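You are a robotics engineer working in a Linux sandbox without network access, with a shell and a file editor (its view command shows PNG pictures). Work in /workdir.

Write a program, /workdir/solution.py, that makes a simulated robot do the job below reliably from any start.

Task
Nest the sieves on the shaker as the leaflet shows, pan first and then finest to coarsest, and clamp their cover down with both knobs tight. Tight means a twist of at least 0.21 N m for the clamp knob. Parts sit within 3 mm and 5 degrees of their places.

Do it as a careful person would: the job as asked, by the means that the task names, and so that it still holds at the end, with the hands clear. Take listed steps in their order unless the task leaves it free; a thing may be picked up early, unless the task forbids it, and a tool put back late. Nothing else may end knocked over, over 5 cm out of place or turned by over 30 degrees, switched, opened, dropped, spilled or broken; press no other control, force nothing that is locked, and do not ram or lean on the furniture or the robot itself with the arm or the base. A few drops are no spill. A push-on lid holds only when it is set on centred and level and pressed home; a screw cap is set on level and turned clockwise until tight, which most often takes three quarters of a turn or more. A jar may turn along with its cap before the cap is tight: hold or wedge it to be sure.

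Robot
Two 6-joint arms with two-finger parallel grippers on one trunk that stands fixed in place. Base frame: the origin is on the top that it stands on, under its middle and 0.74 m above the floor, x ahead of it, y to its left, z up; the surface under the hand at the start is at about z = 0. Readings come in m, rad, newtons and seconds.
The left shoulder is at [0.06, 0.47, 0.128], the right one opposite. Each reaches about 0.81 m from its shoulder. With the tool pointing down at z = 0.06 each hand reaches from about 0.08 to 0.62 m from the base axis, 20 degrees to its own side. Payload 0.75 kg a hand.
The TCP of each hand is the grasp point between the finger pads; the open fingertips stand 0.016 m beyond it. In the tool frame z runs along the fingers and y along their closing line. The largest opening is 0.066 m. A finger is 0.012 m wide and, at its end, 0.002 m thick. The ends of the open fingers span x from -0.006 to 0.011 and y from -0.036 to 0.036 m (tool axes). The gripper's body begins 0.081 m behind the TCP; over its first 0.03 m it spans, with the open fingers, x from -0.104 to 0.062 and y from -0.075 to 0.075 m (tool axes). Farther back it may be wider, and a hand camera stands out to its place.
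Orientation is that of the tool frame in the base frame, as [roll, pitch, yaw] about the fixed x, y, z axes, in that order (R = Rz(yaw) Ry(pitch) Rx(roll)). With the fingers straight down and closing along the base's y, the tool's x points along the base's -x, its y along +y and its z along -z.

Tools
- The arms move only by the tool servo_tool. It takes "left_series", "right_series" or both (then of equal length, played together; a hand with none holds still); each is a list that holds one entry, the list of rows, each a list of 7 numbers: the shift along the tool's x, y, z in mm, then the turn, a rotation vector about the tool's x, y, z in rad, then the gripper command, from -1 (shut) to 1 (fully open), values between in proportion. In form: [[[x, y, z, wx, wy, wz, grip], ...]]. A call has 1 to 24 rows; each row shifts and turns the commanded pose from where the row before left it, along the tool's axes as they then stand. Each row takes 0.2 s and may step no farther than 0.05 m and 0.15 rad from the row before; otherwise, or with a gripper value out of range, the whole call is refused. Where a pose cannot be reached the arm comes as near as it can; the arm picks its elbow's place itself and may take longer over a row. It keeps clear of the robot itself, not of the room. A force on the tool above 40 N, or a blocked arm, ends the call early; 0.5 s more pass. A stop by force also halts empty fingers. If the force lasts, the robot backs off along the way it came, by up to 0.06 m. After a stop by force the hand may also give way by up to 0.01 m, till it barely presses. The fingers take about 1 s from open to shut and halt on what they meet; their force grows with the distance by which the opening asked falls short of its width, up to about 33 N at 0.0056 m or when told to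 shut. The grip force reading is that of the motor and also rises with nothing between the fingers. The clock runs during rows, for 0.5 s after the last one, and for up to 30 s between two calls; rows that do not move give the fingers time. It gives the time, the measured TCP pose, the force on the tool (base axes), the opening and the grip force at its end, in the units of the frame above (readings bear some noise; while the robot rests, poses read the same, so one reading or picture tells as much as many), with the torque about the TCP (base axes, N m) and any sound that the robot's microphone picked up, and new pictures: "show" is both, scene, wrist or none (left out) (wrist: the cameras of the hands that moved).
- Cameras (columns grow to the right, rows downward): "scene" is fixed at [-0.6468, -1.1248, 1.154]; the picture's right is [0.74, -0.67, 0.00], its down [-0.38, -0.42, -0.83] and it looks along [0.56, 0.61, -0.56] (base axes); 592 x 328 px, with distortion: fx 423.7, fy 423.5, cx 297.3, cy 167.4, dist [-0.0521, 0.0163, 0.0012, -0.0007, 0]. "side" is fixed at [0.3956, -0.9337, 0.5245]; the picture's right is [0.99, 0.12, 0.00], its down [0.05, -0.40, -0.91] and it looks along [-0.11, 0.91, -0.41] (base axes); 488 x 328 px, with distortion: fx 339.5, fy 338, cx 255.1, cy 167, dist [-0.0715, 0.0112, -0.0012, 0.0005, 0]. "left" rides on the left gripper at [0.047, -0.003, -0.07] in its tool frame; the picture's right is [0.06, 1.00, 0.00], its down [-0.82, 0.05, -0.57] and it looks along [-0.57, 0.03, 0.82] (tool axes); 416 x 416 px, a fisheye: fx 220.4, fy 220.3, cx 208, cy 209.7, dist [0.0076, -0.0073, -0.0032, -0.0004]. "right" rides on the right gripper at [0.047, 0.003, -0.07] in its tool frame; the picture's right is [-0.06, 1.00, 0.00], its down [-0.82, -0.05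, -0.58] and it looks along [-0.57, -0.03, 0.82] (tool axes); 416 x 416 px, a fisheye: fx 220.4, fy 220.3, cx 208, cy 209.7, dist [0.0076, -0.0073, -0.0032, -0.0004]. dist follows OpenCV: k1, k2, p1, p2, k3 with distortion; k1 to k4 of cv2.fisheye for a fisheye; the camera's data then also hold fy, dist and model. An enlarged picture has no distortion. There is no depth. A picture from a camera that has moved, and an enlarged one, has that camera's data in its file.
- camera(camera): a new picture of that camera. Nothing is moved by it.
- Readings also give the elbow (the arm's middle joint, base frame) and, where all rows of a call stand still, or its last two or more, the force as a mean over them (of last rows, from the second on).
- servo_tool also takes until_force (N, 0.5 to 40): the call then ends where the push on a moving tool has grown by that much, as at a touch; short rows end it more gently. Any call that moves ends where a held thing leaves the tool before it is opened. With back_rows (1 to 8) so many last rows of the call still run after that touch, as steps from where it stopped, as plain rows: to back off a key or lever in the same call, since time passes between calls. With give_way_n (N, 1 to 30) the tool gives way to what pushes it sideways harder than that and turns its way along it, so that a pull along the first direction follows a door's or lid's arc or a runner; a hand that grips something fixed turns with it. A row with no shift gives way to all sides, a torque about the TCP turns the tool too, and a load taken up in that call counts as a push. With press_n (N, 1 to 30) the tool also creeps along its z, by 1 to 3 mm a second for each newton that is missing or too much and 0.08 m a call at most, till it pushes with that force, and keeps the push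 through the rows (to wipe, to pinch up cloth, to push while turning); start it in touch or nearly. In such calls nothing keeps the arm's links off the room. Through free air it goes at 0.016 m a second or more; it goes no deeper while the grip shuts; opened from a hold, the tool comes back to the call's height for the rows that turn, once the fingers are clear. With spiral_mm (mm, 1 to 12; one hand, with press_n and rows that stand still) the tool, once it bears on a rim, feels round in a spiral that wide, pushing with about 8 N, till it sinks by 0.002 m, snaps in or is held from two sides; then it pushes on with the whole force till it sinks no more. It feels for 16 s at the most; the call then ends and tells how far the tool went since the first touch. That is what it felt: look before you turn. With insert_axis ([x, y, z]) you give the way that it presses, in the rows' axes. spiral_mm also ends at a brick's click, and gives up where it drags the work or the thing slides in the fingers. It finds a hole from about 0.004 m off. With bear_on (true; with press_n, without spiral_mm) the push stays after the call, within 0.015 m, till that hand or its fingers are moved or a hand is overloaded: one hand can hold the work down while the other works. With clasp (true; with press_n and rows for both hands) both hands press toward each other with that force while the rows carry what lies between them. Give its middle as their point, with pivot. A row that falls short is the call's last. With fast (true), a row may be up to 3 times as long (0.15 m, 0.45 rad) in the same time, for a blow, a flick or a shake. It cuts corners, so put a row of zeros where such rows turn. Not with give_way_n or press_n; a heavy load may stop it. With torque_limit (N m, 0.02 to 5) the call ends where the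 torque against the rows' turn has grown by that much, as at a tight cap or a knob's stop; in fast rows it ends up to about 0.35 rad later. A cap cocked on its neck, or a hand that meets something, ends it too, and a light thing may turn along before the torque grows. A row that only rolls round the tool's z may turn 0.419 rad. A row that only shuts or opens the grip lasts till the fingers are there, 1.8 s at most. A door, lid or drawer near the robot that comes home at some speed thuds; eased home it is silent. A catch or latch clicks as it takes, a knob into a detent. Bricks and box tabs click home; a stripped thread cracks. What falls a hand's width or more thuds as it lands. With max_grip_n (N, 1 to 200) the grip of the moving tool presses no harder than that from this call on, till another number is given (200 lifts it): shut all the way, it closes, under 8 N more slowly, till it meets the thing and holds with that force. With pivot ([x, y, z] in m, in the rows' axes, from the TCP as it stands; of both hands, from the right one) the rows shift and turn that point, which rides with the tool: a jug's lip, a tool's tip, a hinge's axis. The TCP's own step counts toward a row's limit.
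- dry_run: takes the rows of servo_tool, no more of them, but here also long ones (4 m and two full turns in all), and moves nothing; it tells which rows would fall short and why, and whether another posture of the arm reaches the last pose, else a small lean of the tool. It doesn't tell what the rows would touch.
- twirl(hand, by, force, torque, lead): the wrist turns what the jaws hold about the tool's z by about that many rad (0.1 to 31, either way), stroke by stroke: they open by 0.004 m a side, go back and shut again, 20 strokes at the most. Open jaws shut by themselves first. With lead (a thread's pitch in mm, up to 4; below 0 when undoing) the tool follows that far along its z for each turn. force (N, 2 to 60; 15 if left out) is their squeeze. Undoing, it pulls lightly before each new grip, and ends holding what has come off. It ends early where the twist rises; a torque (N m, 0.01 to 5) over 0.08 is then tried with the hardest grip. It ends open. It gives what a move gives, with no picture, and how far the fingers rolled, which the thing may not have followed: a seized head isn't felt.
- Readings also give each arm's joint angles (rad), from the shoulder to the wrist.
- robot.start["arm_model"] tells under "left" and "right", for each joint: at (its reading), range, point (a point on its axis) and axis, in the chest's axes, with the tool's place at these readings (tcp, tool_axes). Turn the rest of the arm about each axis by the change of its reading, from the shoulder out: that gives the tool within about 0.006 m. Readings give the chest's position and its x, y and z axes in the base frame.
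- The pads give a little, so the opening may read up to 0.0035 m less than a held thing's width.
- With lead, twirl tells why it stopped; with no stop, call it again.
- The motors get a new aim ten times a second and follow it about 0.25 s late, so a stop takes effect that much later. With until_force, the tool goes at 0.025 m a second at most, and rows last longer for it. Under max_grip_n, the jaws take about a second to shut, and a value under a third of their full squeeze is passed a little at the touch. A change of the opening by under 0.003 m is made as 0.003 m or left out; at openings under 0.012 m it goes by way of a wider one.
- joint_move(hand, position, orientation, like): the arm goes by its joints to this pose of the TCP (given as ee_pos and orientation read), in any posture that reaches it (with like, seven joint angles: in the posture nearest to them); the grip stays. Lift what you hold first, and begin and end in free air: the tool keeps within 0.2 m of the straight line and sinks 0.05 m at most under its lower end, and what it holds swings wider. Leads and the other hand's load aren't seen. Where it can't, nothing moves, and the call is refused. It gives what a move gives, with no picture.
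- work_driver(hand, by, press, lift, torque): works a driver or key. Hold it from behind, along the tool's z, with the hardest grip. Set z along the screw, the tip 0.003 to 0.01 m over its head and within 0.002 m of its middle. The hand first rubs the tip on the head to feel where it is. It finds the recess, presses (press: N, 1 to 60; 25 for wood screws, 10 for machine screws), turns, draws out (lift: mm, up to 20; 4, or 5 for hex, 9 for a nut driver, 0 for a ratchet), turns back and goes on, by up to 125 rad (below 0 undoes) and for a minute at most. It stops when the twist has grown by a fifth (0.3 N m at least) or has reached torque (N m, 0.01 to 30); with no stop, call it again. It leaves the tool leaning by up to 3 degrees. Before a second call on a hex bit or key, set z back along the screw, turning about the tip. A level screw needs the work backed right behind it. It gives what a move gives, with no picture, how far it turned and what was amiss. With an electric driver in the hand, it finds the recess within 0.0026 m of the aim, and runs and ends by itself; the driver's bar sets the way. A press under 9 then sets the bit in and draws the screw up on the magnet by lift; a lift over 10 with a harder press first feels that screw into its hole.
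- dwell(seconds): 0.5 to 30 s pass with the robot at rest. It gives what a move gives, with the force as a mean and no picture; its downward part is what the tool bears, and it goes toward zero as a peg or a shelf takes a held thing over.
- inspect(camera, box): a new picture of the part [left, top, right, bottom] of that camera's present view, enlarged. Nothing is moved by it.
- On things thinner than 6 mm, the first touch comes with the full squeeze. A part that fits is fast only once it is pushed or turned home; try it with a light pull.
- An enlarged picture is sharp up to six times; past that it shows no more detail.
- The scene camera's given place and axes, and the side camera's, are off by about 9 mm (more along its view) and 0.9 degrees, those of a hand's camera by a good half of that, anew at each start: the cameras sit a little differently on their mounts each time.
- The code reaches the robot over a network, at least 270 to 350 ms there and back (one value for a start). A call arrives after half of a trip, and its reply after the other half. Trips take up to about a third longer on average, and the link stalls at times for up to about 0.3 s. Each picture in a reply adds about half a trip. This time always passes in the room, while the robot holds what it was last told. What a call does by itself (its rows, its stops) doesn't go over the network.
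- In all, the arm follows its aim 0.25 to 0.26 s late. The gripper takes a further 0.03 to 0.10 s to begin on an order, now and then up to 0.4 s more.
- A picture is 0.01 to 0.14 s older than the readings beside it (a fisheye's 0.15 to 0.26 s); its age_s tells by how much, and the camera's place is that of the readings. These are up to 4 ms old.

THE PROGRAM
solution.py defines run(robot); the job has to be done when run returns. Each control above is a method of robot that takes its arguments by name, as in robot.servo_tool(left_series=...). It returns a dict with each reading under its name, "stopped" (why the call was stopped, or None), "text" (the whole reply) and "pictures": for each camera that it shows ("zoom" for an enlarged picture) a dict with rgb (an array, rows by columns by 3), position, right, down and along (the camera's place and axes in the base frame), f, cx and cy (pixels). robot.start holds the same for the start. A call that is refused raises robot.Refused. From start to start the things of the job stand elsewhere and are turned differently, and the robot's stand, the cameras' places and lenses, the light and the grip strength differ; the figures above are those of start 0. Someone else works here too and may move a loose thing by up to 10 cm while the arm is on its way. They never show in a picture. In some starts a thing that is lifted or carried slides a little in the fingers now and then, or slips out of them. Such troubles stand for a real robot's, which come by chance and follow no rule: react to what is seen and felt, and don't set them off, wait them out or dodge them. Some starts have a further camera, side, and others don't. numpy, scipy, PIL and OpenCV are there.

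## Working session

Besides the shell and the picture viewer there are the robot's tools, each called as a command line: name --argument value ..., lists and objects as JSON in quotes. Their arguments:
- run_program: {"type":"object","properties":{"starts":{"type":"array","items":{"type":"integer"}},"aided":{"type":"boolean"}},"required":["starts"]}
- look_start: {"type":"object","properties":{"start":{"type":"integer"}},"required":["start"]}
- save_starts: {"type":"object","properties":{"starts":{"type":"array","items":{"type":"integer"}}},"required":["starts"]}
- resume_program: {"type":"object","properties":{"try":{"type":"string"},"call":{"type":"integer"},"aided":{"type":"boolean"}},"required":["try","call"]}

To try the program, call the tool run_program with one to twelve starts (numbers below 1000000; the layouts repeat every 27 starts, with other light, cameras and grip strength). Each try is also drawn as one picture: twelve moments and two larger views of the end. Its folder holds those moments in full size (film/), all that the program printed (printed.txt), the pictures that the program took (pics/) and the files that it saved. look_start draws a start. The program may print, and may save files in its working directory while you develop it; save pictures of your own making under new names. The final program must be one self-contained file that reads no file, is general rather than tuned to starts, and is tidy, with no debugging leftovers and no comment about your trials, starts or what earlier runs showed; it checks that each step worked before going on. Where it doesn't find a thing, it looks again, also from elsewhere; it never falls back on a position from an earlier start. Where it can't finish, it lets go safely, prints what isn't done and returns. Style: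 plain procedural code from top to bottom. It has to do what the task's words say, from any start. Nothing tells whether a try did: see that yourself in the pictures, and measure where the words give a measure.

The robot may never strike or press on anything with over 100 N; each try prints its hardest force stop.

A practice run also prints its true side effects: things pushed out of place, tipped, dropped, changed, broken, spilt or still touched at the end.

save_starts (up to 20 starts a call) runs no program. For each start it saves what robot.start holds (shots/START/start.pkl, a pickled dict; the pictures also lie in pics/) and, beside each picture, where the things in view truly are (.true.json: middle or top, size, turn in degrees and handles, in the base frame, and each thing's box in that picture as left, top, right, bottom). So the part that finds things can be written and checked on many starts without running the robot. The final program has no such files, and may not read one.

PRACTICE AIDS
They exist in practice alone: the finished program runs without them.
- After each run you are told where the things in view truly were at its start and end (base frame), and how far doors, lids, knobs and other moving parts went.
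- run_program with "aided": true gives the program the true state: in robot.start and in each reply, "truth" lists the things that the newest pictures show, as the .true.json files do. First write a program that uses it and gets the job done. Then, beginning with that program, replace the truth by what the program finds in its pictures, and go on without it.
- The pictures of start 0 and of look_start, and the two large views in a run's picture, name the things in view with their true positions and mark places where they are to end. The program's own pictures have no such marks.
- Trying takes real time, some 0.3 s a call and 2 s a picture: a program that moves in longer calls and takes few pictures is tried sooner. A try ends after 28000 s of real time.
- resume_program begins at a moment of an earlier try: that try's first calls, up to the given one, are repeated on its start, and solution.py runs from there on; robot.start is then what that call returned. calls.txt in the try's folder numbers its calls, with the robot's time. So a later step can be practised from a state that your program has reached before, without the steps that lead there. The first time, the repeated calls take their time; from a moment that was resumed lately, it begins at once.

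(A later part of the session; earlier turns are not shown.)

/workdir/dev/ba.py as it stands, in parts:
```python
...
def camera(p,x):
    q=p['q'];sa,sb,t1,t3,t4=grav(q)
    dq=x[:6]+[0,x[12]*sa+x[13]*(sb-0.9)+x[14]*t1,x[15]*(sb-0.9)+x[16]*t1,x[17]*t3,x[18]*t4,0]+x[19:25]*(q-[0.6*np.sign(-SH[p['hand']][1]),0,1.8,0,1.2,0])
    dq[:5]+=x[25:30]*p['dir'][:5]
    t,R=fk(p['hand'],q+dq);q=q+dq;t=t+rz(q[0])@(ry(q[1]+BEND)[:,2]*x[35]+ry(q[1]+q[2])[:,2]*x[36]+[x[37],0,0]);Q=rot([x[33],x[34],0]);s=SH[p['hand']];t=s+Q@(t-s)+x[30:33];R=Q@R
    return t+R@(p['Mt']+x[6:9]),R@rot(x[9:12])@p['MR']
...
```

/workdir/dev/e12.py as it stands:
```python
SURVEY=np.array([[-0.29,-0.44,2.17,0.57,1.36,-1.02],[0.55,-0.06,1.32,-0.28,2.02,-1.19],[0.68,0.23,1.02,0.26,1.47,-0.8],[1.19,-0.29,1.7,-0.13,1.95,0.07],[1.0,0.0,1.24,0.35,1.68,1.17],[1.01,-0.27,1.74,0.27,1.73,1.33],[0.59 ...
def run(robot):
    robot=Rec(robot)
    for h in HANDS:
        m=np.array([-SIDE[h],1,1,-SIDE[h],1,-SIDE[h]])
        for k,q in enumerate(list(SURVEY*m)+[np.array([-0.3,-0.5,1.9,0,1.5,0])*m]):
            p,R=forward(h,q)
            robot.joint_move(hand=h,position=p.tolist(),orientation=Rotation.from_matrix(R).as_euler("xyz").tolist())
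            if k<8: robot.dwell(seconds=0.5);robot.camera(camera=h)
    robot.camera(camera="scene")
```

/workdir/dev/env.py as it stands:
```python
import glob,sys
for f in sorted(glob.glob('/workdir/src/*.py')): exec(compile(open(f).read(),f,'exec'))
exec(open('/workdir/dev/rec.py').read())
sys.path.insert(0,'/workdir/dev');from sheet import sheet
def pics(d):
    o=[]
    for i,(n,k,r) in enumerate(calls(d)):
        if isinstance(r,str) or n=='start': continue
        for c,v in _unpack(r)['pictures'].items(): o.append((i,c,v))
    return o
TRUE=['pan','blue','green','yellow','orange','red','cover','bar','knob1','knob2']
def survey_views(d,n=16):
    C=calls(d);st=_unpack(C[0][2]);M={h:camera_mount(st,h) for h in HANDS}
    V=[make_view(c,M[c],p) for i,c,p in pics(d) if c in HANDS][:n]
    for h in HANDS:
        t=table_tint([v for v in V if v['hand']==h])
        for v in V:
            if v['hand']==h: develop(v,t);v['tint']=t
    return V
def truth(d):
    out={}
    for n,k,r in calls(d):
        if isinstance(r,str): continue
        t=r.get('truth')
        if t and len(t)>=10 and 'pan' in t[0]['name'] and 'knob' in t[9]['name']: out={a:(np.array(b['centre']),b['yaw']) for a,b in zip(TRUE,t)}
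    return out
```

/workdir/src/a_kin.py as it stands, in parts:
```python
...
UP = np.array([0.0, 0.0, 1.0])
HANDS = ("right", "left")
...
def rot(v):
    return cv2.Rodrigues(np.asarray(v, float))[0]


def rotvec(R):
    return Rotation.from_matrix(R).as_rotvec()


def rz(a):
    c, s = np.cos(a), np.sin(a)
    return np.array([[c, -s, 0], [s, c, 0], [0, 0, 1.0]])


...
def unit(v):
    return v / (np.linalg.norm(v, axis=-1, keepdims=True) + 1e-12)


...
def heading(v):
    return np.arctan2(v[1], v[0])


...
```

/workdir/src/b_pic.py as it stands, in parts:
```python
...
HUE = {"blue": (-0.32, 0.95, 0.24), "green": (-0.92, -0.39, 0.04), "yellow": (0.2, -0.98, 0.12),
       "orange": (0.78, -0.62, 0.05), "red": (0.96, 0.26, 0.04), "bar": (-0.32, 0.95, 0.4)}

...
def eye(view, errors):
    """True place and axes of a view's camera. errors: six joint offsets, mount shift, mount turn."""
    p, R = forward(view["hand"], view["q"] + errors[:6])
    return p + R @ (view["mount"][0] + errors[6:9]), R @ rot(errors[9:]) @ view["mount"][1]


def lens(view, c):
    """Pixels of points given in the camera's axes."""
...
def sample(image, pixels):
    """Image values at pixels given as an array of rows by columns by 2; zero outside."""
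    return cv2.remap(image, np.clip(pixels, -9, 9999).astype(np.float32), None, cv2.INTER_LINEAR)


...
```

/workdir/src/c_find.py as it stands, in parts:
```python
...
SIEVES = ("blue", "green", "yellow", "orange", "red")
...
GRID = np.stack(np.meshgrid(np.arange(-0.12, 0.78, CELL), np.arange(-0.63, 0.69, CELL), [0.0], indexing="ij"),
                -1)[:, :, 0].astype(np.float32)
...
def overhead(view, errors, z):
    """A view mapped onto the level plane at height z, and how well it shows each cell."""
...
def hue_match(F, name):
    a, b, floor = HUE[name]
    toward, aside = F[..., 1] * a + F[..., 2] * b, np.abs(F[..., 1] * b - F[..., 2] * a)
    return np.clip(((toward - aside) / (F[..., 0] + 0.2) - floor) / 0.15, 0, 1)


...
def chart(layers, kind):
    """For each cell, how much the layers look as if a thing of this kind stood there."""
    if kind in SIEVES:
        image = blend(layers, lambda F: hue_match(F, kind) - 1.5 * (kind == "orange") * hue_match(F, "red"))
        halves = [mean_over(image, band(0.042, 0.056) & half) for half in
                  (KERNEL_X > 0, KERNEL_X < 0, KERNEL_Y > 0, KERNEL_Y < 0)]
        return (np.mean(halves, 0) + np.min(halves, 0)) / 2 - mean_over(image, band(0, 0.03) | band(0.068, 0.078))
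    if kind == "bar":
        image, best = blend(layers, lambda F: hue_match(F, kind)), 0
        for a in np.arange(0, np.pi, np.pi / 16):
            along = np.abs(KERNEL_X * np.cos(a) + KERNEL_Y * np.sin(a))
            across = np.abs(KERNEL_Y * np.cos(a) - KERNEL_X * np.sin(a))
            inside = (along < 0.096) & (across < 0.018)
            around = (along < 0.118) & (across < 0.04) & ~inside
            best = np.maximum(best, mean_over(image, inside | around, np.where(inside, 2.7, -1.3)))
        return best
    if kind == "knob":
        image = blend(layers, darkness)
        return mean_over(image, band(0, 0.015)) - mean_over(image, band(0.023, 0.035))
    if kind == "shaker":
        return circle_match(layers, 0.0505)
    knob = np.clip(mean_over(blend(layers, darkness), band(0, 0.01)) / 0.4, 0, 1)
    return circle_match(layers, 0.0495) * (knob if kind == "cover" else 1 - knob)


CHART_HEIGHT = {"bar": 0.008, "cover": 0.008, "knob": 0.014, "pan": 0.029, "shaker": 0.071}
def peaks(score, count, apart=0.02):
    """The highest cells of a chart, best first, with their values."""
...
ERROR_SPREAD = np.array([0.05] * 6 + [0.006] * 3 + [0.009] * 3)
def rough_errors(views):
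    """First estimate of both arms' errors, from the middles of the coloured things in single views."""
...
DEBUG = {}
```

View /workdir/v/a.png

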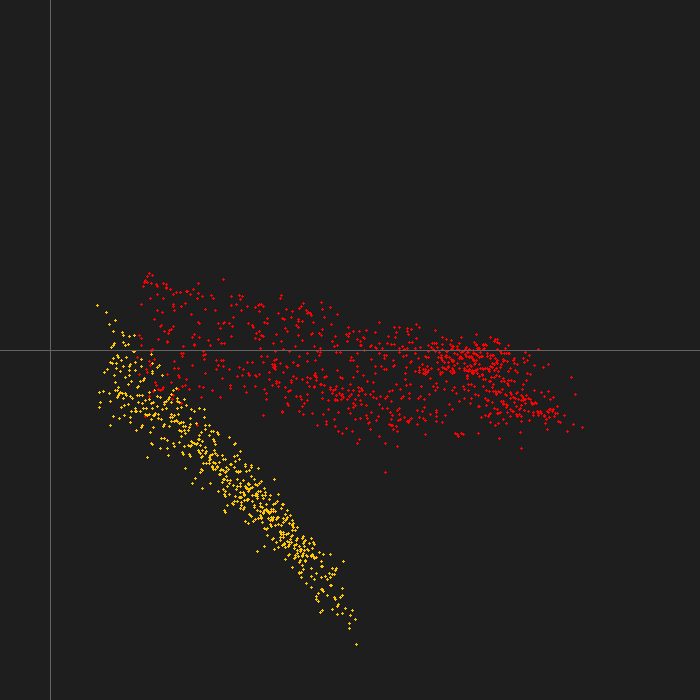

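```bash
cd /workdir && python - <<'E'
s=open('src/c_find.py').read()
s=s.replace('''hue_match(F, kind) - 1.5 * (kind == "orange") * hue_match(F, "red"))''','''hue_match(F, kind))''')
s=s.replace('''((toward - aside) /''','''((toward - (2.6 if name in ("orange", "red") else 1) * aside) /''')
open('src/c_find.py','w').write(s)
s=open('src/b_pic.py').read()
s=s.replace('"orange": (0.78, -0.62, 0.05), "red": (0.96, 0.26, 0.04)','"orange": (0.8, -0.6, 0.04), "red": (1.0, -0.03, 0.05)')
open('src/b_pic.py','w').write(s)
E
cat > src/d_fit.py <<'E'
# ---------------------------------------------------------------- fitting edges

PLAIN, COLOUR, DARK = 0, 1, 2
# Circular edges in mm: radius, height, what marks the edge, the way to the marked side (outward, upward),
# and the range in which it shows, as the cosine between the outward direction and the way to the camera.
CIRCLES = {
    "sieve": [(51.0, 30.0, PLAIN, (1, 0), -1, 0.03), (47.1, 26.6, COLOUR, (0, -1), -1, -0.08),
              (47.0, 29.0, PLAIN, (1, 0), 0.1, 1), (50.3, 26.7, COLOUR, (0, -1), 0.2, 1),
              (50.3, 11.9, COLOUR, (0, 1), 0.2, 1), (46.7, 11.5, COLOUR, (0, 1), -0.85, -0.15),
              (50.4, 7.0, PLAIN, (1, 0), 0.2, 1)],
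    "pan": [(50.9, 30.1, PLAIN, (1, 0), -1, 0.03), (47.7, 30.3, PLAIN, (1, 0), 0.1, 1),
            (46.8, 29.2, PLAIN, (1, 0), -1, -0.1), (50.8, 8.1, PLAIN, (1, 0), 0.1, 1)],
    "cover": [(51.0, 8.8, PLAIN, (1, 0), -1, 0), (50.9, 5.1, PLAIN, (1, 0), 0.05, 1),
              (8.9, 9.4, DARK, (-1, 0), 0.1, 1), (8.8, 25.8, DARK, (-1, 0), -1, -0.05)],
    "knob": [(14.2, 8.0, DARK, (-1, 0), 0.05, 1), (14.3, 19.4, DARK, (-1, 0), -1, -0.05)],
    "shaker": [(54.0, 73.0, PLAIN, (1, 0), -1, 0), (47.0, 73.0, PLAIN, (1, 0), -1, 1),
               (54.0, 65.0, PLAIN, (1, 0), 0.2, 1)],
    "bar": [],
}
ROD_APART, ROD_RADIUS, ROD_TOP = 0.08, 0.004, 0.238
# Half length, half width, and the heights of the near and the far edge.
SLABS = {"bar": (0.096, 0.018, 0.0, 0.012), "shaker": (0.062, 0.094, 0.065, 0.065)}


def kind_of(name):
    return "sieve" if name in SIEVES else name.split()[0]


def outline(name, camera):
    """Edge points of a thing that show from a camera place, all in the thing's own axes.

    Each row holds the point, the edge's direction, the way to the marked side and the mark."""
    kind, rows = kind_of(name), []

    def add(points, tangents, toward, mark):
        rows.append(np.hstack([points, np.broadcast_to(tangents, points.shape), np.broadcast_to(toward, points.shape),
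                               np.full((len(points), 1), mark)]))

    def circle(radius, middle, mark, toward, low, high):
        a = np.linspace(0, 2 * np.pi, 60 if radius > 0.02 else 30, endpoint=False)
        out = np.stack([np.cos(a), np.sin(a), 0 * a], 1)
        facing = (unit(camera - middle - out * radius) * out).sum(1)
        out = out[(facing >= low) & (facing <= high)]
        add(middle + out * radius, np.cross(UP, out), out * toward[0] + UP * toward[1], mark)

    for radius, z, *rest in CIRCLES[kind]:
        circle(radius / 1000, UP * z / 1000, *rest)
    if kind in SLABS:
        *half, near, far = SLABS[kind]
        for axis, sign in ((0, 1), (0, -1), (1, 1), (1, -1)):
            out, length = np.eye(3)[axis] * sign, half[1 - axis]
            middle = out * half[axis] + UP * (near if camera @ out > half[axis] else far)
            steps = np.linspace(-0.9, 0.9, int(length * 220) + 2) * length
            add(middle + np.outer(steps, np.cross(UP, out)), np.cross(UP, out), -out, COLOUR if kind == "bar" else PLAIN)
    if kind == "bar":
        for x, radius in ((-ROD_APART, 0.0044), (0, 0.011), (ROD_APART, 0.0044)):
            circle(radius, np.array([x, 0, 0.012]), PLAIN, (1, 0), 0, 1)
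    if kind == "shaker":
        for y in (-ROD_APART, ROD_APART):
            foot = np.array([0, y, 0])
            for side in np.outer((1, -1), unit(np.cross(UP, camera - foot))):
                add(foot + side * ROD_RADIUS + np.outer(np.linspace(0.08, ROD_TOP - 0.004, 20), UP), UP, side, PLAIN)
    return np.vstack(rows)


def measure(view, place, axes, thing, window):
    """Compare a thing's outline with the edges within about window pixels of it in a view.

    Gives the outline's points, each one's pixel motion per metre, how far off the edge lies,
    how clear that edge is, and whether the point is in sight."""
    rows = outline(thing["name"], thing["R"].T @ (place - thing["p"]))
    points, to_camera = rows[:, :3] @ thing["R"].T + thing["p"], thing["R"].T @ axes
    c = (points - place) @ axes
    pixels = lens(view, c)
    motion = np.stack([(lens(view, c + step) - pixels) / 1e-5 for step in np.eye(3) * 1e-5], 2)
    tangent = unit((motion @ (rows[:, 3:6] @ to_camera)[..., None])[..., 0])
    normal = tangent[:, ::-1] * [-1, 1]
    slope = (normal[:, None] @ motion)[:, 0]
    sign = np.where((slope * (rows[:, 6:9] @ to_camera)).sum(1) < 0, -1, 1)[:, None]
    normal, slope = normal * sign, slope * sign @ axes.T
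    steps = np.arange(-np.ceil(2 * window) - 1, np.ceil(2 * window) + 1.1, 0.5)
    line = pixels[:, None] + normal[:, None] * steps[:, None]
    F = sum(sample(view["F"], line + tangent[:, None] * k) for k in (-1.2, 0, 1.2)) / 3
    change, mark = F[:, 2:] - F[:, :-2], rows[:, 9:]
    a, b, _ = HUE.get(thing["name"], (0, 0, 0))
    strength = np.where(mark == PLAIN, np.linalg.norm(change, axis=2),
                        np.where(mark == DARK, -change[..., 0], 1.5 * change[..., 1:] @ [a, b])).clip(0)
    before, at, after, steps = strength[:, :-2], strength[:, 1:-1], strength[:, 2:], steps[2:-2]
    merit = ((at >= before) & (at > after)) * np.sqrt(at) * np.exp(-0.5 * (steps / window) ** 2)
    best = np.arange(len(rows)), merit.argmax(1)
    before, at, after = before[best], at[best], after[best]
    off = steps[best[1]] + 0.25 * np.clip((before - after) / np.minimum(before - 2 * at + after, -1e-9), -1, 1)
    in_sight = (sample(view["open"], pixels[None])[0] > 0.99) & (c[:, 2] > 0.01)
    return points, slope, off, at ** 2 / (at ** 2 + 0.03 ** 2) * (merit[best] > 0) * in_sight, in_sight


def shows(view, place, axes, thing):
    c = (thing["p"] + 0.02 * UP - place) @ axes
    far = np.linalg.norm(c)
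    return c[2] > 0 and far < 0.6 and np.abs(lens(view, c) - view["cx"]).max() < view["cx"] + view["f"] * 0.12 / far


def window_for(view, window):
    return window if view["wide"] else max(window * view["f"] / 315, 1.2)


def weigh(view, off, clear, window):
    return clear / (1 + (off / window) ** 2) ** 2 * 0.3 * min(1, 600 / view["f"])


ON_TABLE = np.array([0.02, 0.02, 1e-6, 1e-6, 1e-6, 0.3])


def calibrate(views, things, errors, windows):
    """Fit both arms' errors, and the places of things standing on the table, to the edges in the views."""
    size = 24 + 6 * len(things)
    spread = np.concatenate([ERROR_SPREAD, ERROR_SPREAD, np.tile(ON_TABLE, len(things))])
    for window in windows:
        H, g = np.diag(spread ** -2.0), np.zeros(size)
        g[:24] = -np.concatenate([errors[h] for h in HANDS]) / spread[:24] ** 2
        for view in views:
            x, first, wide = errors[view["hand"]], 12 * HANDS.index(view["hand"]), window_for(view, window)
            place, axes = eye(view, x)
            moved = [eye(view, x + step) for step in np.eye(12) * 1e-6]
            effect = np.array([[*(p - place), *rotvec(A @ axes.T)] for p, A in moved]).T / 1e-6
            for k, thing in enumerate(things):
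                if shows(view, place, axes, thing):
                    points, slope, off, clear, _ = measure(view, place, axes, thing, wide)
                    J = np.zeros((len(off), size))
                    J[:, first:first + 12] = -np.hstack([slope, np.cross(points - place, slope)]) @ effect
                    J[:, 24 + 6 * k:30 + 6 * k] = np.hstack([slope, np.cross(points - thing["p"], slope)])
                    weighted = J.T * weigh(view, off, clear, wide)
                    H, g = H + weighted @ J, g + weighted @ off
        step = np.linalg.solve(H, g)
        for k, hand in enumerate(HANDS):
            errors[hand] = errors[hand] + step[12 * k:12 * k + 12]
        for thing, move in zip(things, step[24:].reshape(-1, 6)):
            thing.update(p=thing["p"] + move[:3], R=rot(move[3:]) @ thing["R"])


def fit(views, errors, guess, windows, spread=ON_TABLE):
    """Fit one thing's pose to the views. spread tells how far shift and turn may be off the guess.

    The result also tells how many outline points were in sight and which share of them lay on an edge."""
    thing, moved = dict(guess), np.zeros(6)
    eyes = [(view, *eye(view, errors[view["hand"]])) for view in views]
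    for window in windows:
        H, g, hits, count = np.diag(spread ** -2.0), -moved / spread ** 2, 0, 0
        for view, place, axes in eyes:
            if shows(view, place, axes, thing):
                wide = window_for(view, window)
                points, slope, off, clear, in_sight = measure(view, place, axes, thing, wide)
                J = np.hstack([slope, np.cross(points - thing["p"], slope)])
                weighted = J.T * weigh(view, off, clear, wide)
                H, g = H + weighted @ J, g + weighted @ off
                hits, count = hits + clear @ np.exp(-0.5 * (off / (0.7 * wide)) ** 2), count + in_sight.sum()
        step = np.linalg.solve(H, g)
        moved += step
        thing.update(p=thing["p"] + step[:3], R=rot(step[3:]) @ thing["R"], match=hits / (count + 5), count=count)
    return thing


def search(views, errors, name, free):
    """The best match for a thing on the table, among the cells marked free."""
    kind = name if name in SIEVES else kind_of(name)
    layers = [overhead(view, errors[view["hand"]], CHART_HEIGHT.get(kind, 0.019)) for view in views]
    found = []
    for spot, value in peaks(chart(layers, kind) * free, 3):
        turns = {"bar": np.arange(0, np.pi, 0.1), "shaker": np.arange(-0.7, 0.71, 0.05)}.get(kind, [0])
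        tries = [fit(views, errors, dict(name=name, p=spot, R=rz(a)), [2.5]) for a in turns]
        thing = fit(views, errors, max(tries, key=lambda t: t["match"]), [3, 2.5, 2, 1.5, 1.2, 1.2])
        found.append(dict(thing, likeness=value))
    DEBUG[name] = found
    return max(found, key=lambda t: t["match"] * max(t["likeness"], 0) ** 0.5)


def uncovered(things):
    """The cells of the table that none of these things stands on."""
    free = np.ones(GRID.shape[:2], bool)
    for thing in things:
        local = np.abs((GRID - thing["p"]) @ thing["R"])
        if thing["name"] in SLABS:
            half = (0.1, 0.022) if thing["name"] == "bar" else (0.08, 0.11)
            free &= (local[..., :2] > half).any(2)
        else:
            free &= np.hypot(local[..., 0], local[..., 1]) > (0.025 if kind_of(thing["name"]) == "knob" else 0.06)
    return free


E
cat > dev/t25.py <<'E'
exec(open('dev/env.py').read())
out={}
for s in eval(sys.argv[1]):
    d=f'runs/012_start{s}';V=survey_views(d);tr=truth(d);t=time.time()
    E=rough_errors(V);r=np.linalg.norm(DEBUG['res'],axis=1);print(s,'marks',len(r),(r>6).sum(),'t',round(time.time()-t,1));T=[]
    for n in ('bar',)+SIEVES: T.append(search(V,E,n,uncovered(T)))
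    calibrate(V,T,E,[4,3,2,1.5])
    for n in ('shaker','cover','pan','knob 1','knob 2'): T.append(search(V,E,n,uncovered(T)))
    calibrate(V,T,E,[2,1.5,1.2,1,1]);out[s]=E,T
    o=''
    for th in T:
        n=th['name'];e=min([(th['p']-v[0])[:2]*1e3 for k,v in tr.items() if k.startswith(n[:4])] or [th['p'][:2]*1e3],key=np.linalg.norm)
        o+=f"{n}({e[0]:.0f},{e[1]:.0f}) "+'/'.join(f"{c['likeness']:.2f}:{c['match']:.2f}" for c in DEBUG[n][:3 if n=='knob 1' else 2])+'  '
    print('  ',o,'yaw',round(np.degrees(heading(T[6]['R'][:,0])),1),'t',round(time.time()-t,1),flush=True)
    pickle.dump(out[s],open(f'v/sv{s}.pkl','wb'))
E
export OMP_NUM_THREADS=1; (python dev/t25.py 'range(6)' > v/o1.txt 2>&1 &  python dev/t25.py 'range(6,12)' > v/o2.txt 2>&1; wait); cat v/o1.txt v/o2.txt
```

```text
0 marks 41 0 t 8.4
   bar(10,1) 0.84:0.62/0.73:0.38  blue(6,1) 0.24:0.54/0.08:0.27  green(13,2) 0.34:0.62/0.09:0.28  yellow(9,4) 0.37:0.59/0.10:0.28  orange(14,2) 0.28:0.65/0.10:0.25  red(8,1) 0.30:0.53/0.05:0.23  shaker(445,44) 0.62:0.64/0.39:0.34  cover(6,4) 0.54:0.70/0.43:0.49  pan(14,4) 0.72:0.80/0.38:0.39  knob 1(13,3) 0.92:0.86/0.86:0.84/0.59:0.00  knob 2(12,7) 0.86:0.84/0.59:0.00   yaw 0.5 t 23.5
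1 marks 42 0 t 8.1
   bar(2,-2) 0.85:0.65/0.72:0.42  blue(6,-2) 0.20:0.58/0.07:0.11  green(0,-3) 0.32:0.65/0.08:0.26  yellow(5,-4) 0.38:0.63/0.07:0.29  orange(-1,-1) 0.33:0.61/0.12:0.22  red(4,-1) 0.30:0.74/0.09:0.30  shaker(437,37) 0.62:0.66/0.39:0.36  cover(7,-3) 0.48:0.71/0.10:0.13  pan(-0,-5) 0.66:0.72/0.37:0.39  knob 1(1,-1) 0.88:0.84/0.84:0.85/0.65:0.00  knob 2(1,-4) 0.84:0.85/0.65:0.00   yaw -0.4 t 23.9
2 marks 43 5 t 9.0
   bar(-8,-4) 0.80:0.60/0.68:0.36  blue(-7,-3) 0.24:0.50/0.08:0.21  green(-8,-3) 0.39:0.68/0.08:0.28  yellow(-7,-3) 0.40:0.58/0.09:0.29  orange(-7,-3) 0.25:0.77/0.09:0.26  red(-7,-3) 0.30:0.55/0.09:0.26  shaker(428,37) 0.61:0.64/0.40:0.37  cover(-6,-2) 0.56:0.75/0.11:0.13  pan(-9,-3) 0.74:0.77/0.40:0.38  knob 1(-8,-3) 0.89:0.86/0.87:0.85/0.52:0.00  knob 2(-9,-3) 0.87:0.85/0.52:0.00   yaw -0.1 t 22.9
3 marks 48 5 t 8.3
   bar(2,-2) 0.79:0.68/0.66:0.42  blue(9,-4) 0.33:0.66/0.12:0.41  green(-1,-3) 0.45:0.66/0.10:0.32  yellow(5,-5) 0.36:0.69/0.10:0.23  orange(-3,-4) 0.31:0.62/0.13:0.14  red(4,-2) 0.34:0.69/0.08:0.24  shaker(437,85) 0.63:0.67/0.43:0.40  cover(7,-5) 0.50:0.75/0.13:0.32  pan(-1,-7) 0.71:0.74/0.37:0.43  knob 1(-1,-5) 0.94:0.86/0.90:0.86/0.22:0.21  knob 2(0,-1) 0.90:0.86/0.22:0.21   yaw -0.7 t 21.7
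4 marks 41 2 t 7.7
   bar(-2,2) 0.85:0.64/0.72:0.37  blue(-5,1) 0.26:0.51/0.07:0.24  green(-1,3) 0.43:0.67/0.10:0.28  yellow(-4,4) 0.31:0.62/0.09:0.31  orange(1,3) 0.24:0.61/0.16:0.13  red(-4,3) 0.26:0.59/0.06:0.29  shaker(433,94) 0.61:0.64/0.42:0.37  cover(-5,5) 0.66:0.79/0.18:0.29  pan(1,4) 0.61:0.71/0.34:0.41  knob 1(0,4) 0.91:0.80/0.91:0.83/0.19:0.21  knob 2(-2,5) 0.91:0.80/0.17:0.80   yaw 0.4 t 19.4
5 marks 51 1 t 8.2
   bar(1,-0) 0.80:0.58/0.69:0.36  blue(3,-1) 0.29:0.61/0.10:0.14  green(1,1) 0.43:0.62/0.10:0.29  yellow(2,-1) 0.32:0.67/0.08:0.31  orange(-1,1) 0.27:0.68/0.11:0.26  red(3,0) 0.28:0.61/0.10:0.25  shaker(436,40) 0.61:0.68/0.39:0.37  cover(3,-1) 0.53:0.71/0.42:0.52  pan(-1,-1) 0.68:0.78/0.39:0.39  knob 1(-1,0) 0.94:0.86/0.91:0.88/0.50:0.28  knob 2(0,-1) 0.94:0.86/0.50:0.28   yaw -0.3 t 21.6
6 marks 44 0 t 8.4
   bar(-8,3) 0.83:0.60/0.71:0.33  blue(-9,3) 0.27:0.49/0.09:0.30  green(-9,4) 0.30:0.63/0.08:0.27  yellow(-10,4) 0.42:0.79/0.10:0.26  orange(-8,3) 0.23:0.64/0.14:0.26  red(-10,3) 0.35:0.76/0.08:0.26  shaker(426,43) 0.58:0.64/0.38:0.37  cover(-10,3) 0.43:0.71/0.39:0.51  pan(-8,4) 0.75:0.63/0.39:0.32  knob 1(-10,4) 0.92:0.78/0.89:0.79/0.42:0.43  knob 2(-9,4) 0.89:0.79/0.42:0.43   yaw 0.1 t 23.8
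7 marks 50 1 t 9.8
Traceback (most recent call last):
  File "/workdir/dev/t25.py", line 9, in <module>
    calibrate(V,T,E,[2,1.5,1.2,1,1]);out[s]=E,T
    ~~~~~~~~~^^^^^^^^^^^^^^^^^^^^^^^
  File "/workdir/src/d_fit.py", line 128, in calibrate
    points, slope, off, clear, _ = measure(view, place, axes, thing, wide)
                                   ~~~~~~~^^^^^^^^^^^^^^^^^^^^^^^^^^^^^^^^
  File "/workdir/src/d_fit.py", line 83, in measure
    F = sum(sample(view["F"], line + tangent[:, None] * k) for k in (-1.2, 0, 1.2)) / 3
        ~~~^^^^^^^^^^^^^^^^^^^^^^^^^^^^^^^^^^^^^^^^^^^^^^^^^^^^^^^^^^^^^^^^^^^^^^^^
  File "/workdir/src/d_fit.py", line 83, in <genexpr>
    F = sum(sample(view["F"], line + tangent[:, None] * k) for k in (-1.2, 0, 1.2)) / 3
            ~~~~~~^^^^^^^^^^^^^^^^^^^^^^^^^^^^^^^^^^^^^^^^
  File "/workdir/src/b_pic.py", line 51, in sample
    return cv2.remap(image, np.clip(pixels, -9, 9999).astype(np.float32), None, cv2.INTER_LINEAR)
           ~~~~~~~~~^^^^^^^^^^^^^^^^^^^^^^^^^^^^^^^^^^^^^^^^^^^^^^^^^^^^^^^^^^^^^^^^^^^^^^^^^^^^^
cv2.error: OpenCV(4.12.0) /io/opencv/modules/imgproc/src/imgwarp.cpp:1703: error: (-215:Assertion failed) !_map1.empty() in function 'remap'
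```

```bash
cd /workdir && sed -i 's/"knob": \[(14.2, 8.0, DARK, (-1, 0), 0.05, 1), (14.3, 19.4, DARK, (-1, 0), -1, -0.05)\]/"knob": [(14.2, 8.0, DARK, (-1, 0), 0, 1), (14.3, 19.4, DARK, (-1, 0), -1, 0)]/' src/d_fit.py && grep -n '"knob": \[' src/d_fit.py && cat src/a_kin.py dev/rec.py dev/e12.py > solution.py
```

```text
15:    "knob": [(14.2, 8.0, DARK, (-1, 0), 0, 1), (14.3, 19.4, DARK, (-1, 0), -1, 0)],
```

run_program --starts '[12,13,14,15,16,17,18,19,20,21,22,23]' --aided true

```text
start 12: the program ran to its end; ended at 64 s after 51 calls; force stops 0; side effects: none; picture: runs/013_start12/film.png
truly, at the start (base frame, m): catch pan middle [0.582, -0.23, 0.015], turned 23.0 degrees; nesting sieve middle [0.194, 0.355, 0.015], turned -104.0 degrees; nesting sieve middle [0.148, -0.168, 0.015], turned 143.0 degrees; nesting sieve middle [0.411, 0.233, 0.015], turned 168.0 degrees; nesting sieve middle [0.244, -0.385, 0.015], turned -30.0 degrees; nesting sieve middle [0.201, 0.213, 0.015], turned 6.0 degrees; nest cover middle [0.37, 0.443, 0.015], turned -67.0 degrees; clamp bar middle [0.119, 0.025, 0.006], turned 110.0 degrees; clamp knob middle [0.333, -0.121, 0.011], turned -165.0 degrees; clamp knob middle [0.571, -0.091, 0.011], turned -48.0 degrees
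truly, at the end (base frame, m): catch pan middle [0.582, -0.23, 0.015], turned 23.0 degrees; nesting sieve middle [0.194, 0.355, 0.015], turned -104.0 degrees; nesting sieve middle [0.148, -0.168, 0.015], turned 143.0 degrees; nesting sieve middle [0.411, 0.233, 0.015], turned 168.0 degrees; nesting sieve middle [0.244, -0.385, 0.015], turned -30.0 degrees; nesting sieve middle [0.201, 0.213, 0.015], turned 6.0 degrees; nest cover middle [0.37, 0.443, 0.015], turned -67.0 degrees; clamp bar middle [0.119, 0.025, 0.006], turned 110.0 degrees; clamp knob middle [0.333, -0.121, 0.011], turned -165.0 degrees; clamp knob middle [0.571, -0.091, 0.011], turned -48.0 degrees; leaflet middle [0.599, 0.381, 0.133], turned -89.0 degrees

start 13: the program ran to its end; ended at 63 s after 51 calls; force stops 0; side effects: none; picture: runs/013_start13/film.png
truly, at the start (base frame, m): catch pan middle [0.455, -0.241, 0.015], turned 34.0 degrees; nesting sieve middle [0.204, 0.359, 0.015], turned -69.0 degrees; nesting sieve middle [0.002, -0.158, 0.015], turned -97.0 degrees; nesting sieve middle [0.29, 0.152, 0.015], turned 3.0 degrees; nesting sieve middle [0.334, -0.431, 0.015], turned 41.0 degrees; nesting sieve middle [0.07, 0.176, 0.015], turned -81.0 degrees; nest cover middle [0.372, 0.349, 0.015], turned 143.0 degrees; clamp bar middle [0.215, -0.262, 0.006], turned -95.0 degrees; clamp knob middle [0.078, 0.083, 0.011], turned -167.0 degrees; clamp knob middle [0.453, 0.033, 0.011], turned -88.0 degrees; leaflet middle [0.561, 0.339, 0.133], turned -89.0 degrees
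truly, at the end (base frame, m): catch pan middle [0.455, -0.241, 0.015], turned 34.0 degrees; nesting sieve middle [0.204, 0.359, 0.015], turned -69.0 degrees; nesting sieve middle [0.002, -0.158, 0.015], turned -97.0 degrees; nesting sieve middle [0.29, 0.152, 0.015], turned 3.0 degrees; nesting sieve middle [0.334, -0.431, 0.015], turned 41.0 degrees; nesting sieve middle [0.07, 0.176, 0.015], turned -81.0 degrees; nest cover middle [0.372, 0.349, 0.015], turned 143.0 degrees; clamp bar middle [0.215, -0.262, 0.006], turned -95.0 degrees; clamp knob middle [0.078, 0.083, 0.011], turned -167.0 degrees; clamp knob middle [0.453, 0.033, 0.011], turned -88.0 degrees; leaflet middle [0.561, 0.339, 0.133], turned -89.0 degrees

start 14: the program ran to its end; ended at 62 s after 51 calls; force stops 0; side effects: none; picture: runs/013_start14/film.png
truly, at the start (base frame, m): catch pan middle [0.466, -0.206, 0.015], turned -165.0 degrees; nesting sieve middle [0.281, 0.472, 0.015], turned -69.0 degrees; nesting sieve middle [0.334, -0.19, 0.015], turned -92.0 degrees; nesting sieve middle [0.402, 0.257, 0.015], turned -9.0 degrees; nesting sieve middle [0.13, -0.303, 0.015], turned 145.0 degrees; nesting sieve middle [0.26, 0.179, 0.015], turned -19.0 degrees; nest cover middle [0.442, 0.44, 0.015], turned 99.0 degrees; clamp bar middle [0.262, -0.009, 0.006], turned -120.0 degrees; clamp knob middle [0.46, -0.111, 0.011], turned -91.0 degrees; clamp knob middle [0.23, -0.161, 0.011], turned 75.0 degrees; leaflet middle [0.654, 0.446, 0.133], turned -97.0 degrees
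truly, at the end (base frame, m): catch pan middle [0.466, -0.206, 0.015], turned -165.0 degrees; nesting sieve middle [0.281, 0.472, 0.015], turned -69.0 degrees; nesting sieve middle [0.334, -0.19, 0.015], turned -92.0 degrees; nesting sieve middle [0.402, 0.257, 0.015], turned -9.0 degrees; nesting sieve middle [0.13, -0.303, 0.015], turned 145.0 degrees; nesting sieve middle [0.26, 0.179, 0.015], turned -19.0 degrees; nest cover middle [0.442, 0.44, 0.015], turned 99.0 degrees; clamp bar middle [0.262, -0.009, 0.006], turned -120.0 degrees; clamp knob middle [0.46, -0.111, 0.011], turned -91.0 degrees; clamp knob middle [0.23, -0.161, 0.011], turned 75.0 degrees; leaflet middle [0.654, 0.446, 0.133], turned -97.0 degrees

start 15: the program ran to its end; ended at 64 s after 51 calls; force stops 0; side effects: none; picture: runs/013_start15/film.png
truly, at the start (base frame, m): catch pan middle [0.461, -0.278, 0.015], turned -118.0 degrees; nesting sieve middle [0.153, 0.309, 0.015], turned 12.0 degrees; nesting sieve middle [0.122, 0.023, 0.015], turned 80.0 degrees; nesting sieve middle [0.407, 0.211, 0.015], turned -175.0 degrees; nesting sieve middle [0.16, -0.305, 0.015], turned 108.0 degrees; nesting sieve middle [0.149, 0.177, 0.015], turned -4.0 degrees; nest cover middle [0.375, 0.388, 0.015], turned -146.0 degrees; clamp bar middle [0.248, 0.042, 0.006], turned -95.0 degrees; clamp knob middle [0.326, -0.175, 0.011], turned -76.0 degrees; clamp knob middle [0.418, -0.165, 0.011], turned -60.0 degrees; leaflet middle [0.616, 0.312, 0.133], turned -92.0 degrees
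truly, at the end (base frame, m): catch pan middle [0.461, -0.278, 0.015], turned -118.0 degrees; nesting sieve middle [0.153, 0.309, 0.015], turned 12.0 degrees; nesting sieve middle [0.122, 0.023, 0.015], turned 80.0 degrees; nesting sieve middle [0.407, 0.211, 0.015], turned -175.0 degrees; nesting sieve middle [0.16, -0.305, 0.015], turned 108.0 degrees; nesting sieve middle [0.149, 0.177, 0.015], turned -4.0 degrees; nest cover middle [0.375, 0.388, 0.015], turned -146.0 degrees; clamp bar middle [0.248, 0.042, 0.006], turned -95.0 degrees; clamp knob middle [0.326, -0.175, 0.011], turned -76.0 degrees; clamp knob middle [0.418, -0.165, 0.011], turned -60.0 degrees; leaflet middle [0.616, 0.312, 0.133], turned -92.0 degrees

start 16: the program ran to its end; ended at 61 s after 51 calls; force stops 0; side effects: none; picture: runs/013_start16/film.png
truly, at the start (base frame, m): catch pan middle [0.407, -0.373, 0.015], turned 28.0 degrees; nesting sieve middle [0.281, 0.38, 0.015], turned -103.0 degrees; nesting sieve middle [0.241, -0.109, 0.015], turned -150.0 degrees; nesting sieve middle [0.42, 0.239, 0.015], turned 16.0 degrees; nesting sieve middle [0.624, -0.084, 0.015], turned -78.0 degrees; nesting sieve middle [0.244, 0.217, 0.015], turned 106.0 degrees; nest cover middle [0.449, 0.453, 0.015], turned 9.0 degrees; clamp bar middle [0.215, 0.063, 0.006], turned -147.0 degrees; clamp knob middle [0.418, -0.175, 0.011], turned 166.0 degrees; clamp knob middle [0.478, -0.119, 0.011], turned 71.0 degrees
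truly, at the end (base frame, m): catch pan middle [0.407, -0.373, 0.015], turned 28.0 degrees; nesting sieve middle [0.281, 0.38, 0.015], turned -103.0 degrees; nesting sieve middle [0.241, -0.109, 0.015], turned -150.0 degrees; nesting sieve middle [0.42, 0.239, 0.015], turned 16.0 degrees; nesting sieve middle [0.624, -0.084, 0.015], turned -78.0 degrees; nesting sieve middle [0.244, 0.217, 0.015], turned 106.0 degrees; nest cover middle [0.449, 0.453, 0.015], turned 9.0 degrees; clamp bar middle [0.215, 0.063, 0.006], turned -147.0 degrees; clamp knob middle [0.418, -0.175, 0.011], turned 166.0 degrees; clamp knob middle [0.478, -0.119, 0.011], turned 71.0 degrees; leaflet middle [0.641, 0.324, 0.133], turned -87.0 degrees

start 17: the program ran to its end; ended at 64 s after 51 calls; force stops 0; side effects: none; picture: runs/013_start17/film.png
truly, at the start (base frame, m): catch pan middle [0.617, -0.175, 0.015], turned 174.0 degrees; nesting sieve middle [0.262, 0.543, 0.015], turned 88.0 degrees; nesting sieve middle [0.318, -0.114, 0.015], turned -46.0 degrees; nesting sieve middle [0.429, 0.286, 0.015], turned -77.0 degrees; nesting sieve middle [0.104, -0.21, 0.015], turned -64.0 degrees; nesting sieve middle [0.162, 0.329, 0.015], turned 141.0 degrees; nest cover middle [0.433, 0.462, 0.015], turned -99.0 degrees; clamp bar middle [0.265, 0.081, 0.006], turned 122.0 degrees; clamp knob middle [0.436, -0.061, 0.011], turned 100.0 degrees; clamp knob middle [0.591, -0.012, 0.011], turned 54.0 degrees
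truly, at the end (base frame, m): catch pan middle [0.617, -0.175, 0.015], turned 174.0 degrees; nesting sieve middle [0.262, 0.543, 0.015], turned 88.0 degrees; nesting sieve middle [0.318, -0.114, 0.015], turned -46.0 degrees; nesting sieve middle [0.429, 0.286, 0.015], turned -77.0 degrees; nesting sieve middle [0.104, -0.21, 0.015], turned -64.0 degrees; nesting sieve middle [0.162, 0.329, 0.015], turned 141.0 degrees; nest cover middle [0.433, 0.462, 0.015], turned -99.0 degrees; clamp bar middle [0.265, 0.081, 0.006], turned 122.0 degrees; clamp knob middle [0.436, -0.061, 0.011], turned 100.0 degrees; clamp knob middle [0.591, -0.012, 0.011], turned 54.0 degrees; leaflet middle [0.623, 0.47, 0.133], turned -91.0 degrees

start 18: the program ran to its end; ended at 63 s after 51 calls; force stops 0; side effects: none; picture: runs/013_start18/film.png
truly, at the start (base frame, m): catch pan middle [0.536, -0.294, 0.015], turned 101.0 degrees; nesting sieve middle [0.307, 0.388, 0.015], turned -108.0 degrees; nesting sieve middle [0.267, -0.189, 0.015], turned -163.0 degrees; nesting sieve middle [0.423, 0.232, 0.015], turned -91.0 degrees; nesting sieve middle [0.127, -0.287, 0.015], turned 93.0 degrees; nesting sieve middle [0.165, 0.212, 0.015], turned -145.0 degrees; nest cover middle [0.501, 0.407, 0.015], turned 4.0 degrees; clamp bar middle [0.253, 0.024, 0.006], turned -90.0 degrees; clamp knob middle [0.592, -0.1, 0.011], turned 147.0 degrees; clamp knob middle [0.394, -0.375, 0.011], turned -94.0 degrees
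truly, at the end (base frame, m): catch pan middle [0.536, -0.294, 0.015], turned 101.0 degrees; nesting sieve middle [0.307, 0.388, 0.015], turned -108.0 degrees; nesting sieve middle [0.267, -0.189, 0.015], turned -163.0 degrees; nesting sieve middle [0.423, 0.232, 0.015], turned -91.0 degrees; nesting sieve middle [0.127, -0.287, 0.015], turned 93.0 degrees; nesting sieve middle [0.165, 0.212, 0.015], turned -145.0 degrees; nest cover middle [0.501, 0.407, 0.015], turned 4.0 degrees; clamp bar middle [0.253, 0.024, 0.006], turned -90.0 degrees; clamp knob middle [0.592, -0.1, 0.011], turned 147.0 degrees; clamp knob middle [0.394, -0.375, 0.011], turned -94.0 degrees; leaflet middle [0.674, 0.421, 0.133], turned -91.0 degrees

start 19: the program ran to its end; ended at 64 s after 51 calls; force stops 0; side effects: none; picture: runs/013_start19/film.png
truly, at the start (base frame, m): catch pan middle [0.504, -0.268, 0.015], turned -87.0 degrees; nesting sieve middle [0.28, 0.473, 0.015], turned 24.0 degrees; nesting sieve middle [0.278, -0.132, 0.015], turned -29.0 degrees; nesting sieve middle [0.49, 0.226, 0.015], turned -86.0 degrees; nesting sieve middle [0.431, -0.405, 0.015], turned -91.0 degrees; nesting sieve middle [0.23, 0.317, 0.015], turned 165.0 degrees; nest cover middle [0.443, 0.404, 0.015], turned -80.0 degrees; clamp bar middle [0.198, 0.066, 0.006], turned 73.0 degrees; clamp knob middle [0.292, -0.01, 0.011], turned -91.0 degrees; clamp knob middle [0.297, 0.05, 0.011], turned -57.0 degrees; leaflet middle [0.669, 0.42, 0.133], turned -90.0 degrees
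truly, at the end (base frame, m): catch pan middle [0.504, -0.268, 0.015], turned -87.0 degrees; nesting sieve middle [0.28, 0.473, 0.015], turned 24.0 degrees; nesting sieve middle [0.278, -0.132, 0.015], turned -29.0 degrees; nesting sieve middle [0.49, 0.226, 0.015], turned -86.0 degrees; nesting sieve middle [0.431, -0.405, 0.015], turned -91.0 degrees; nesting sieve middle [0.23, 0.317, 0.015], turned 165.0 degrees; nest cover middle [0.443, 0.404, 0.015], turned -80.0 degrees; clamp bar middle [0.198, 0.066, 0.006], turned 73.0 degrees; clamp knob middle [0.292, -0.01, 0.011], turned -91.0 degrees; clamp knob middle [0.297, 0.05, 0.011], turned -57.0 degrees; leaflet middle [0.669, 0.42, 0.133], turned -90.0 degrees

start 20: the program ran to its end; ended at 61 s after 51 calls; force stops 0; side effects: none; picture: runs/013_start20/film.png
truly, at the start (base frame, m): catch pan middle [0.484, -0.259, 0.015], turned -61.0 degrees; nesting sieve middle [0.243, 0.407, 0.015], turned 132.0 degrees; nesting sieve middle [0.152, -0.15, 0.015], turned -143.0 degrees; nesting sieve middle [0.442, 0.261, 0.015], turned 96.0 degrees; nesting sieve middle [0.222, -0.322, 0.015], turned -97.0 degrees; nesting sieve middle [0.299, 0.247, 0.015], turned 42.0 degrees; nest cover middle [0.442, 0.392, 0.015], turned 93.0 degrees; clamp bar middle [0.237, 0.04, 0.006], turned 75.0 degrees; clamp knob middle [0.431, -0.135, 0.011], turned -13.0 degrees; clamp knob middle [0.34, -0.219, 0.011], turned -112.0 degrees; leaflet middle [0.621, 0.439, 0.133], turned -93.0 degrees
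truly, at the end (base frame, m): catch pan middle [0.484, -0.259, 0.015], turned -61.0 degrees; nesting sieve middle [0.243, 0.407, 0.015], turned 132.0 degrees; nesting sieve middle [0.152, -0.15, 0.015], turned -143.0 degrees; nesting sieve middle [0.442, 0.261, 0.015], turned 96.0 degrees; nesting sieve middle [0.222, -0.322, 0.015], turned -97.0 degrees; nesting sieve middle [0.299, 0.247, 0.015], turned 42.0 degrees; nest cover middle [0.442, 0.392, 0.015], turned 93.0 degrees; clamp bar middle [0.237, 0.04, 0.006], turned 75.0 degrees; clamp knob middle [0.431, -0.135, 0.011], turned -13.0 degrees; clamp knob middle [0.34, -0.219, 0.011], turned -112.0 degrees; leaflet middle [0.621, 0.439, 0.133], turned -93.0 degrees

start 21: the program ran to its end; ended at 64 s after 51 calls; force stops 0; side effects: none; picture: runs/013_start21/film.png
truly, at the start (base frame, m): catch pan middle [0.575, -0.341, 0.015], turned -150.0 degrees; nesting sieve middle [0.293, 0.443, 0.015], turned 3.0 degrees; nesting sieve middle [0.469, -0.185, 0.015], turned -63.0 degrees; nesting sieve middle [0.468, 0.228, 0.015], turned -3.0 degrees; nesting sieve middle [0.298, -0.225, 0.015], turned 20.0 degrees; nesting sieve middle [0.247, 0.259, 0.015], turned 60.0 degrees; nest cover middle [0.443, 0.402, 0.015], turned -149.0 degrees; clamp bar middle [0.159, 0.025, 0.006], turned -128.0 degrees; clamp knob middle [0.28, 0.094, 0.011], turned 158.0 degrees; clamp knob middle [0.319, -0.121, 0.011], turned -178.0 degrees
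truly, at the end (base frame, m): catch pan middle [0.575, -0.341, 0.015], turned -150.0 degrees; nesting sieve middle [0.293, 0.443, 0.015], turned 3.0 degrees; nesting sieve middle [0.469, -0.185, 0.015], turned -63.0 degrees; nesting sieve middle [0.468, 0.228, 0.015], turned -3.0 degrees; nesting sieve middle [0.298, -0.225, 0.015], turned 20.0 degrees; nesting sieve middle [0.247, 0.259, 0.015], turned 60.0 degrees; nest cover middle [0.443, 0.402, 0.015], turned -149.0 degrees; clamp bar middle [0.159, 0.025, 0.006], turned -128.0 degrees; clamp knob middle [0.28, 0.094, 0.011], turned 158.0 degrees; clamp knob middle [0.319, -0.121, 0.011], turned -178.0 degrees; leaflet middle [0.665, 0.409, 0.133], turned -91.0 degrees

start 22: the program ran to its end; ended at 61 s after 51 calls; force stops 0; side effects: none; picture: runs/013_start22/film.png
truly, at the start (base frame, m): catch pan middle [0.441, -0.39, 0.015], turned 84.0 degrees; nesting sieve middle [0.234, 0.431, 0.015], turned 153.0 degrees; nesting sieve middle [0.18, -0.183, 0.015], turned 72.0 degrees; nesting sieve middle [0.438, 0.25, 0.015], turned -125.0 degrees; nesting sieve middle [0.251, -0.341, 0.015], turned -72.0 degrees; nesting sieve middle [0.219, 0.149, 0.015], turned -166.0 degrees; nest cover middle [0.401, 0.421, 0.015], turned 58.0 degrees; clamp bar middle [0.229, -0.001, 0.006], turned 38.0 degrees; clamp knob middle [0.467, -0.149, 0.011], turned -48.0 degrees; clamp knob middle [0.315, -0.161, 0.011], turned 95.0 degrees; leaflet middle [0.672, 0.413, 0.133], turned -89.0 degrees
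truly, at the end (base frame, m): catch pan middle [0.441, -0.39, 0.015], turned 84.0 degrees; nesting sieve middle [0.234, 0.431, 0.015], turned 153.0 degrees; nesting sieve middle [0.18, -0.183, 0.015], turned 72.0 degrees; nesting sieve middle [0.438, 0.25, 0.015], turned -125.0 degrees; nesting sieve middle [0.251, -0.341, 0.015], turned -72.0 degrees; nesting sieve middle [0.219, 0.149, 0.015], turned -166.0 degrees; nest cover middle [0.401, 0.421, 0.015], turned 58.0 degrees; clamp bar middle [0.229, -0.001, 0.006], turned 38.0 degrees; clamp knob middle [0.467, -0.149, 0.011], turned -48.0 degrees; clamp knob middle [0.315, -0.161, 0.011], turned 95.0 degrees; leaflet middle [0.672, 0.413, 0.133], turned -89.0 degrees

start 23: the program ran to its end; ended at 66 s after 51 calls; force stops 0; side effects: none; picture: runs/013_start23/film.png
truly, at the start (base frame, m): catch pan middle [0.403, -0.367, 0.015], turned -110.0 degrees; nesting sieve middle [0.212, 0.415, 0.015], turned -35.0 degrees; nesting sieve middle [0.335, -0.165, 0.015], turned -96.0 degrees; nesting sieve middle [0.458, 0.295, 0.015], turned -111.0 degrees; nesting sieve middle [0.207, -0.317, 0.015], turned -68.0 degrees; nesting sieve middle [0.234, 0.244, 0.015], turned 65.0 degrees; nest cover middle [0.429, 0.512, 0.015], turned 72.0 degrees; clamp bar middle [0.22, 0.053, 0.006], turned -120.0 degrees; clamp knob middle [0.126, -0.092, 0.011], turned 80.0 degrees; clamp knob middle [0.203, -0.122, 0.011], turned -13.0 degrees
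truly, at the end (base frame, m): catch pan middle [0.403, -0.367, 0.015], turned -110.0 degrees; nesting sieve middle [0.212, 0.415, 0.015], turned -35.0 degrees; nesting sieve middle [0.335, -0.165, 0.015], turned -96.0 degrees; nesting sieve middle [0.458, 0.295, 0.015], turned -111.0 degrees; nesting sieve middle [0.207, -0.317, 0.015], turned -68.0 degrees; nesting sieve middle [0.234, 0.244, 0.015], turned 65.0 degrees; nest cover middle [0.429, 0.512, 0.015], turned 72.0 degrees; clamp bar middle [0.22, 0.053, 0.006], turned -120.0 degrees; clamp knob middle [0.126, -0.092, 0.011], turned 80.0 degrees; clamp knob middle [0.203, -0.122, 0.011], turned -13.0 degrees; leaflet middle [0.654, 0.408, 0.133], turned -91.0 degrees
```

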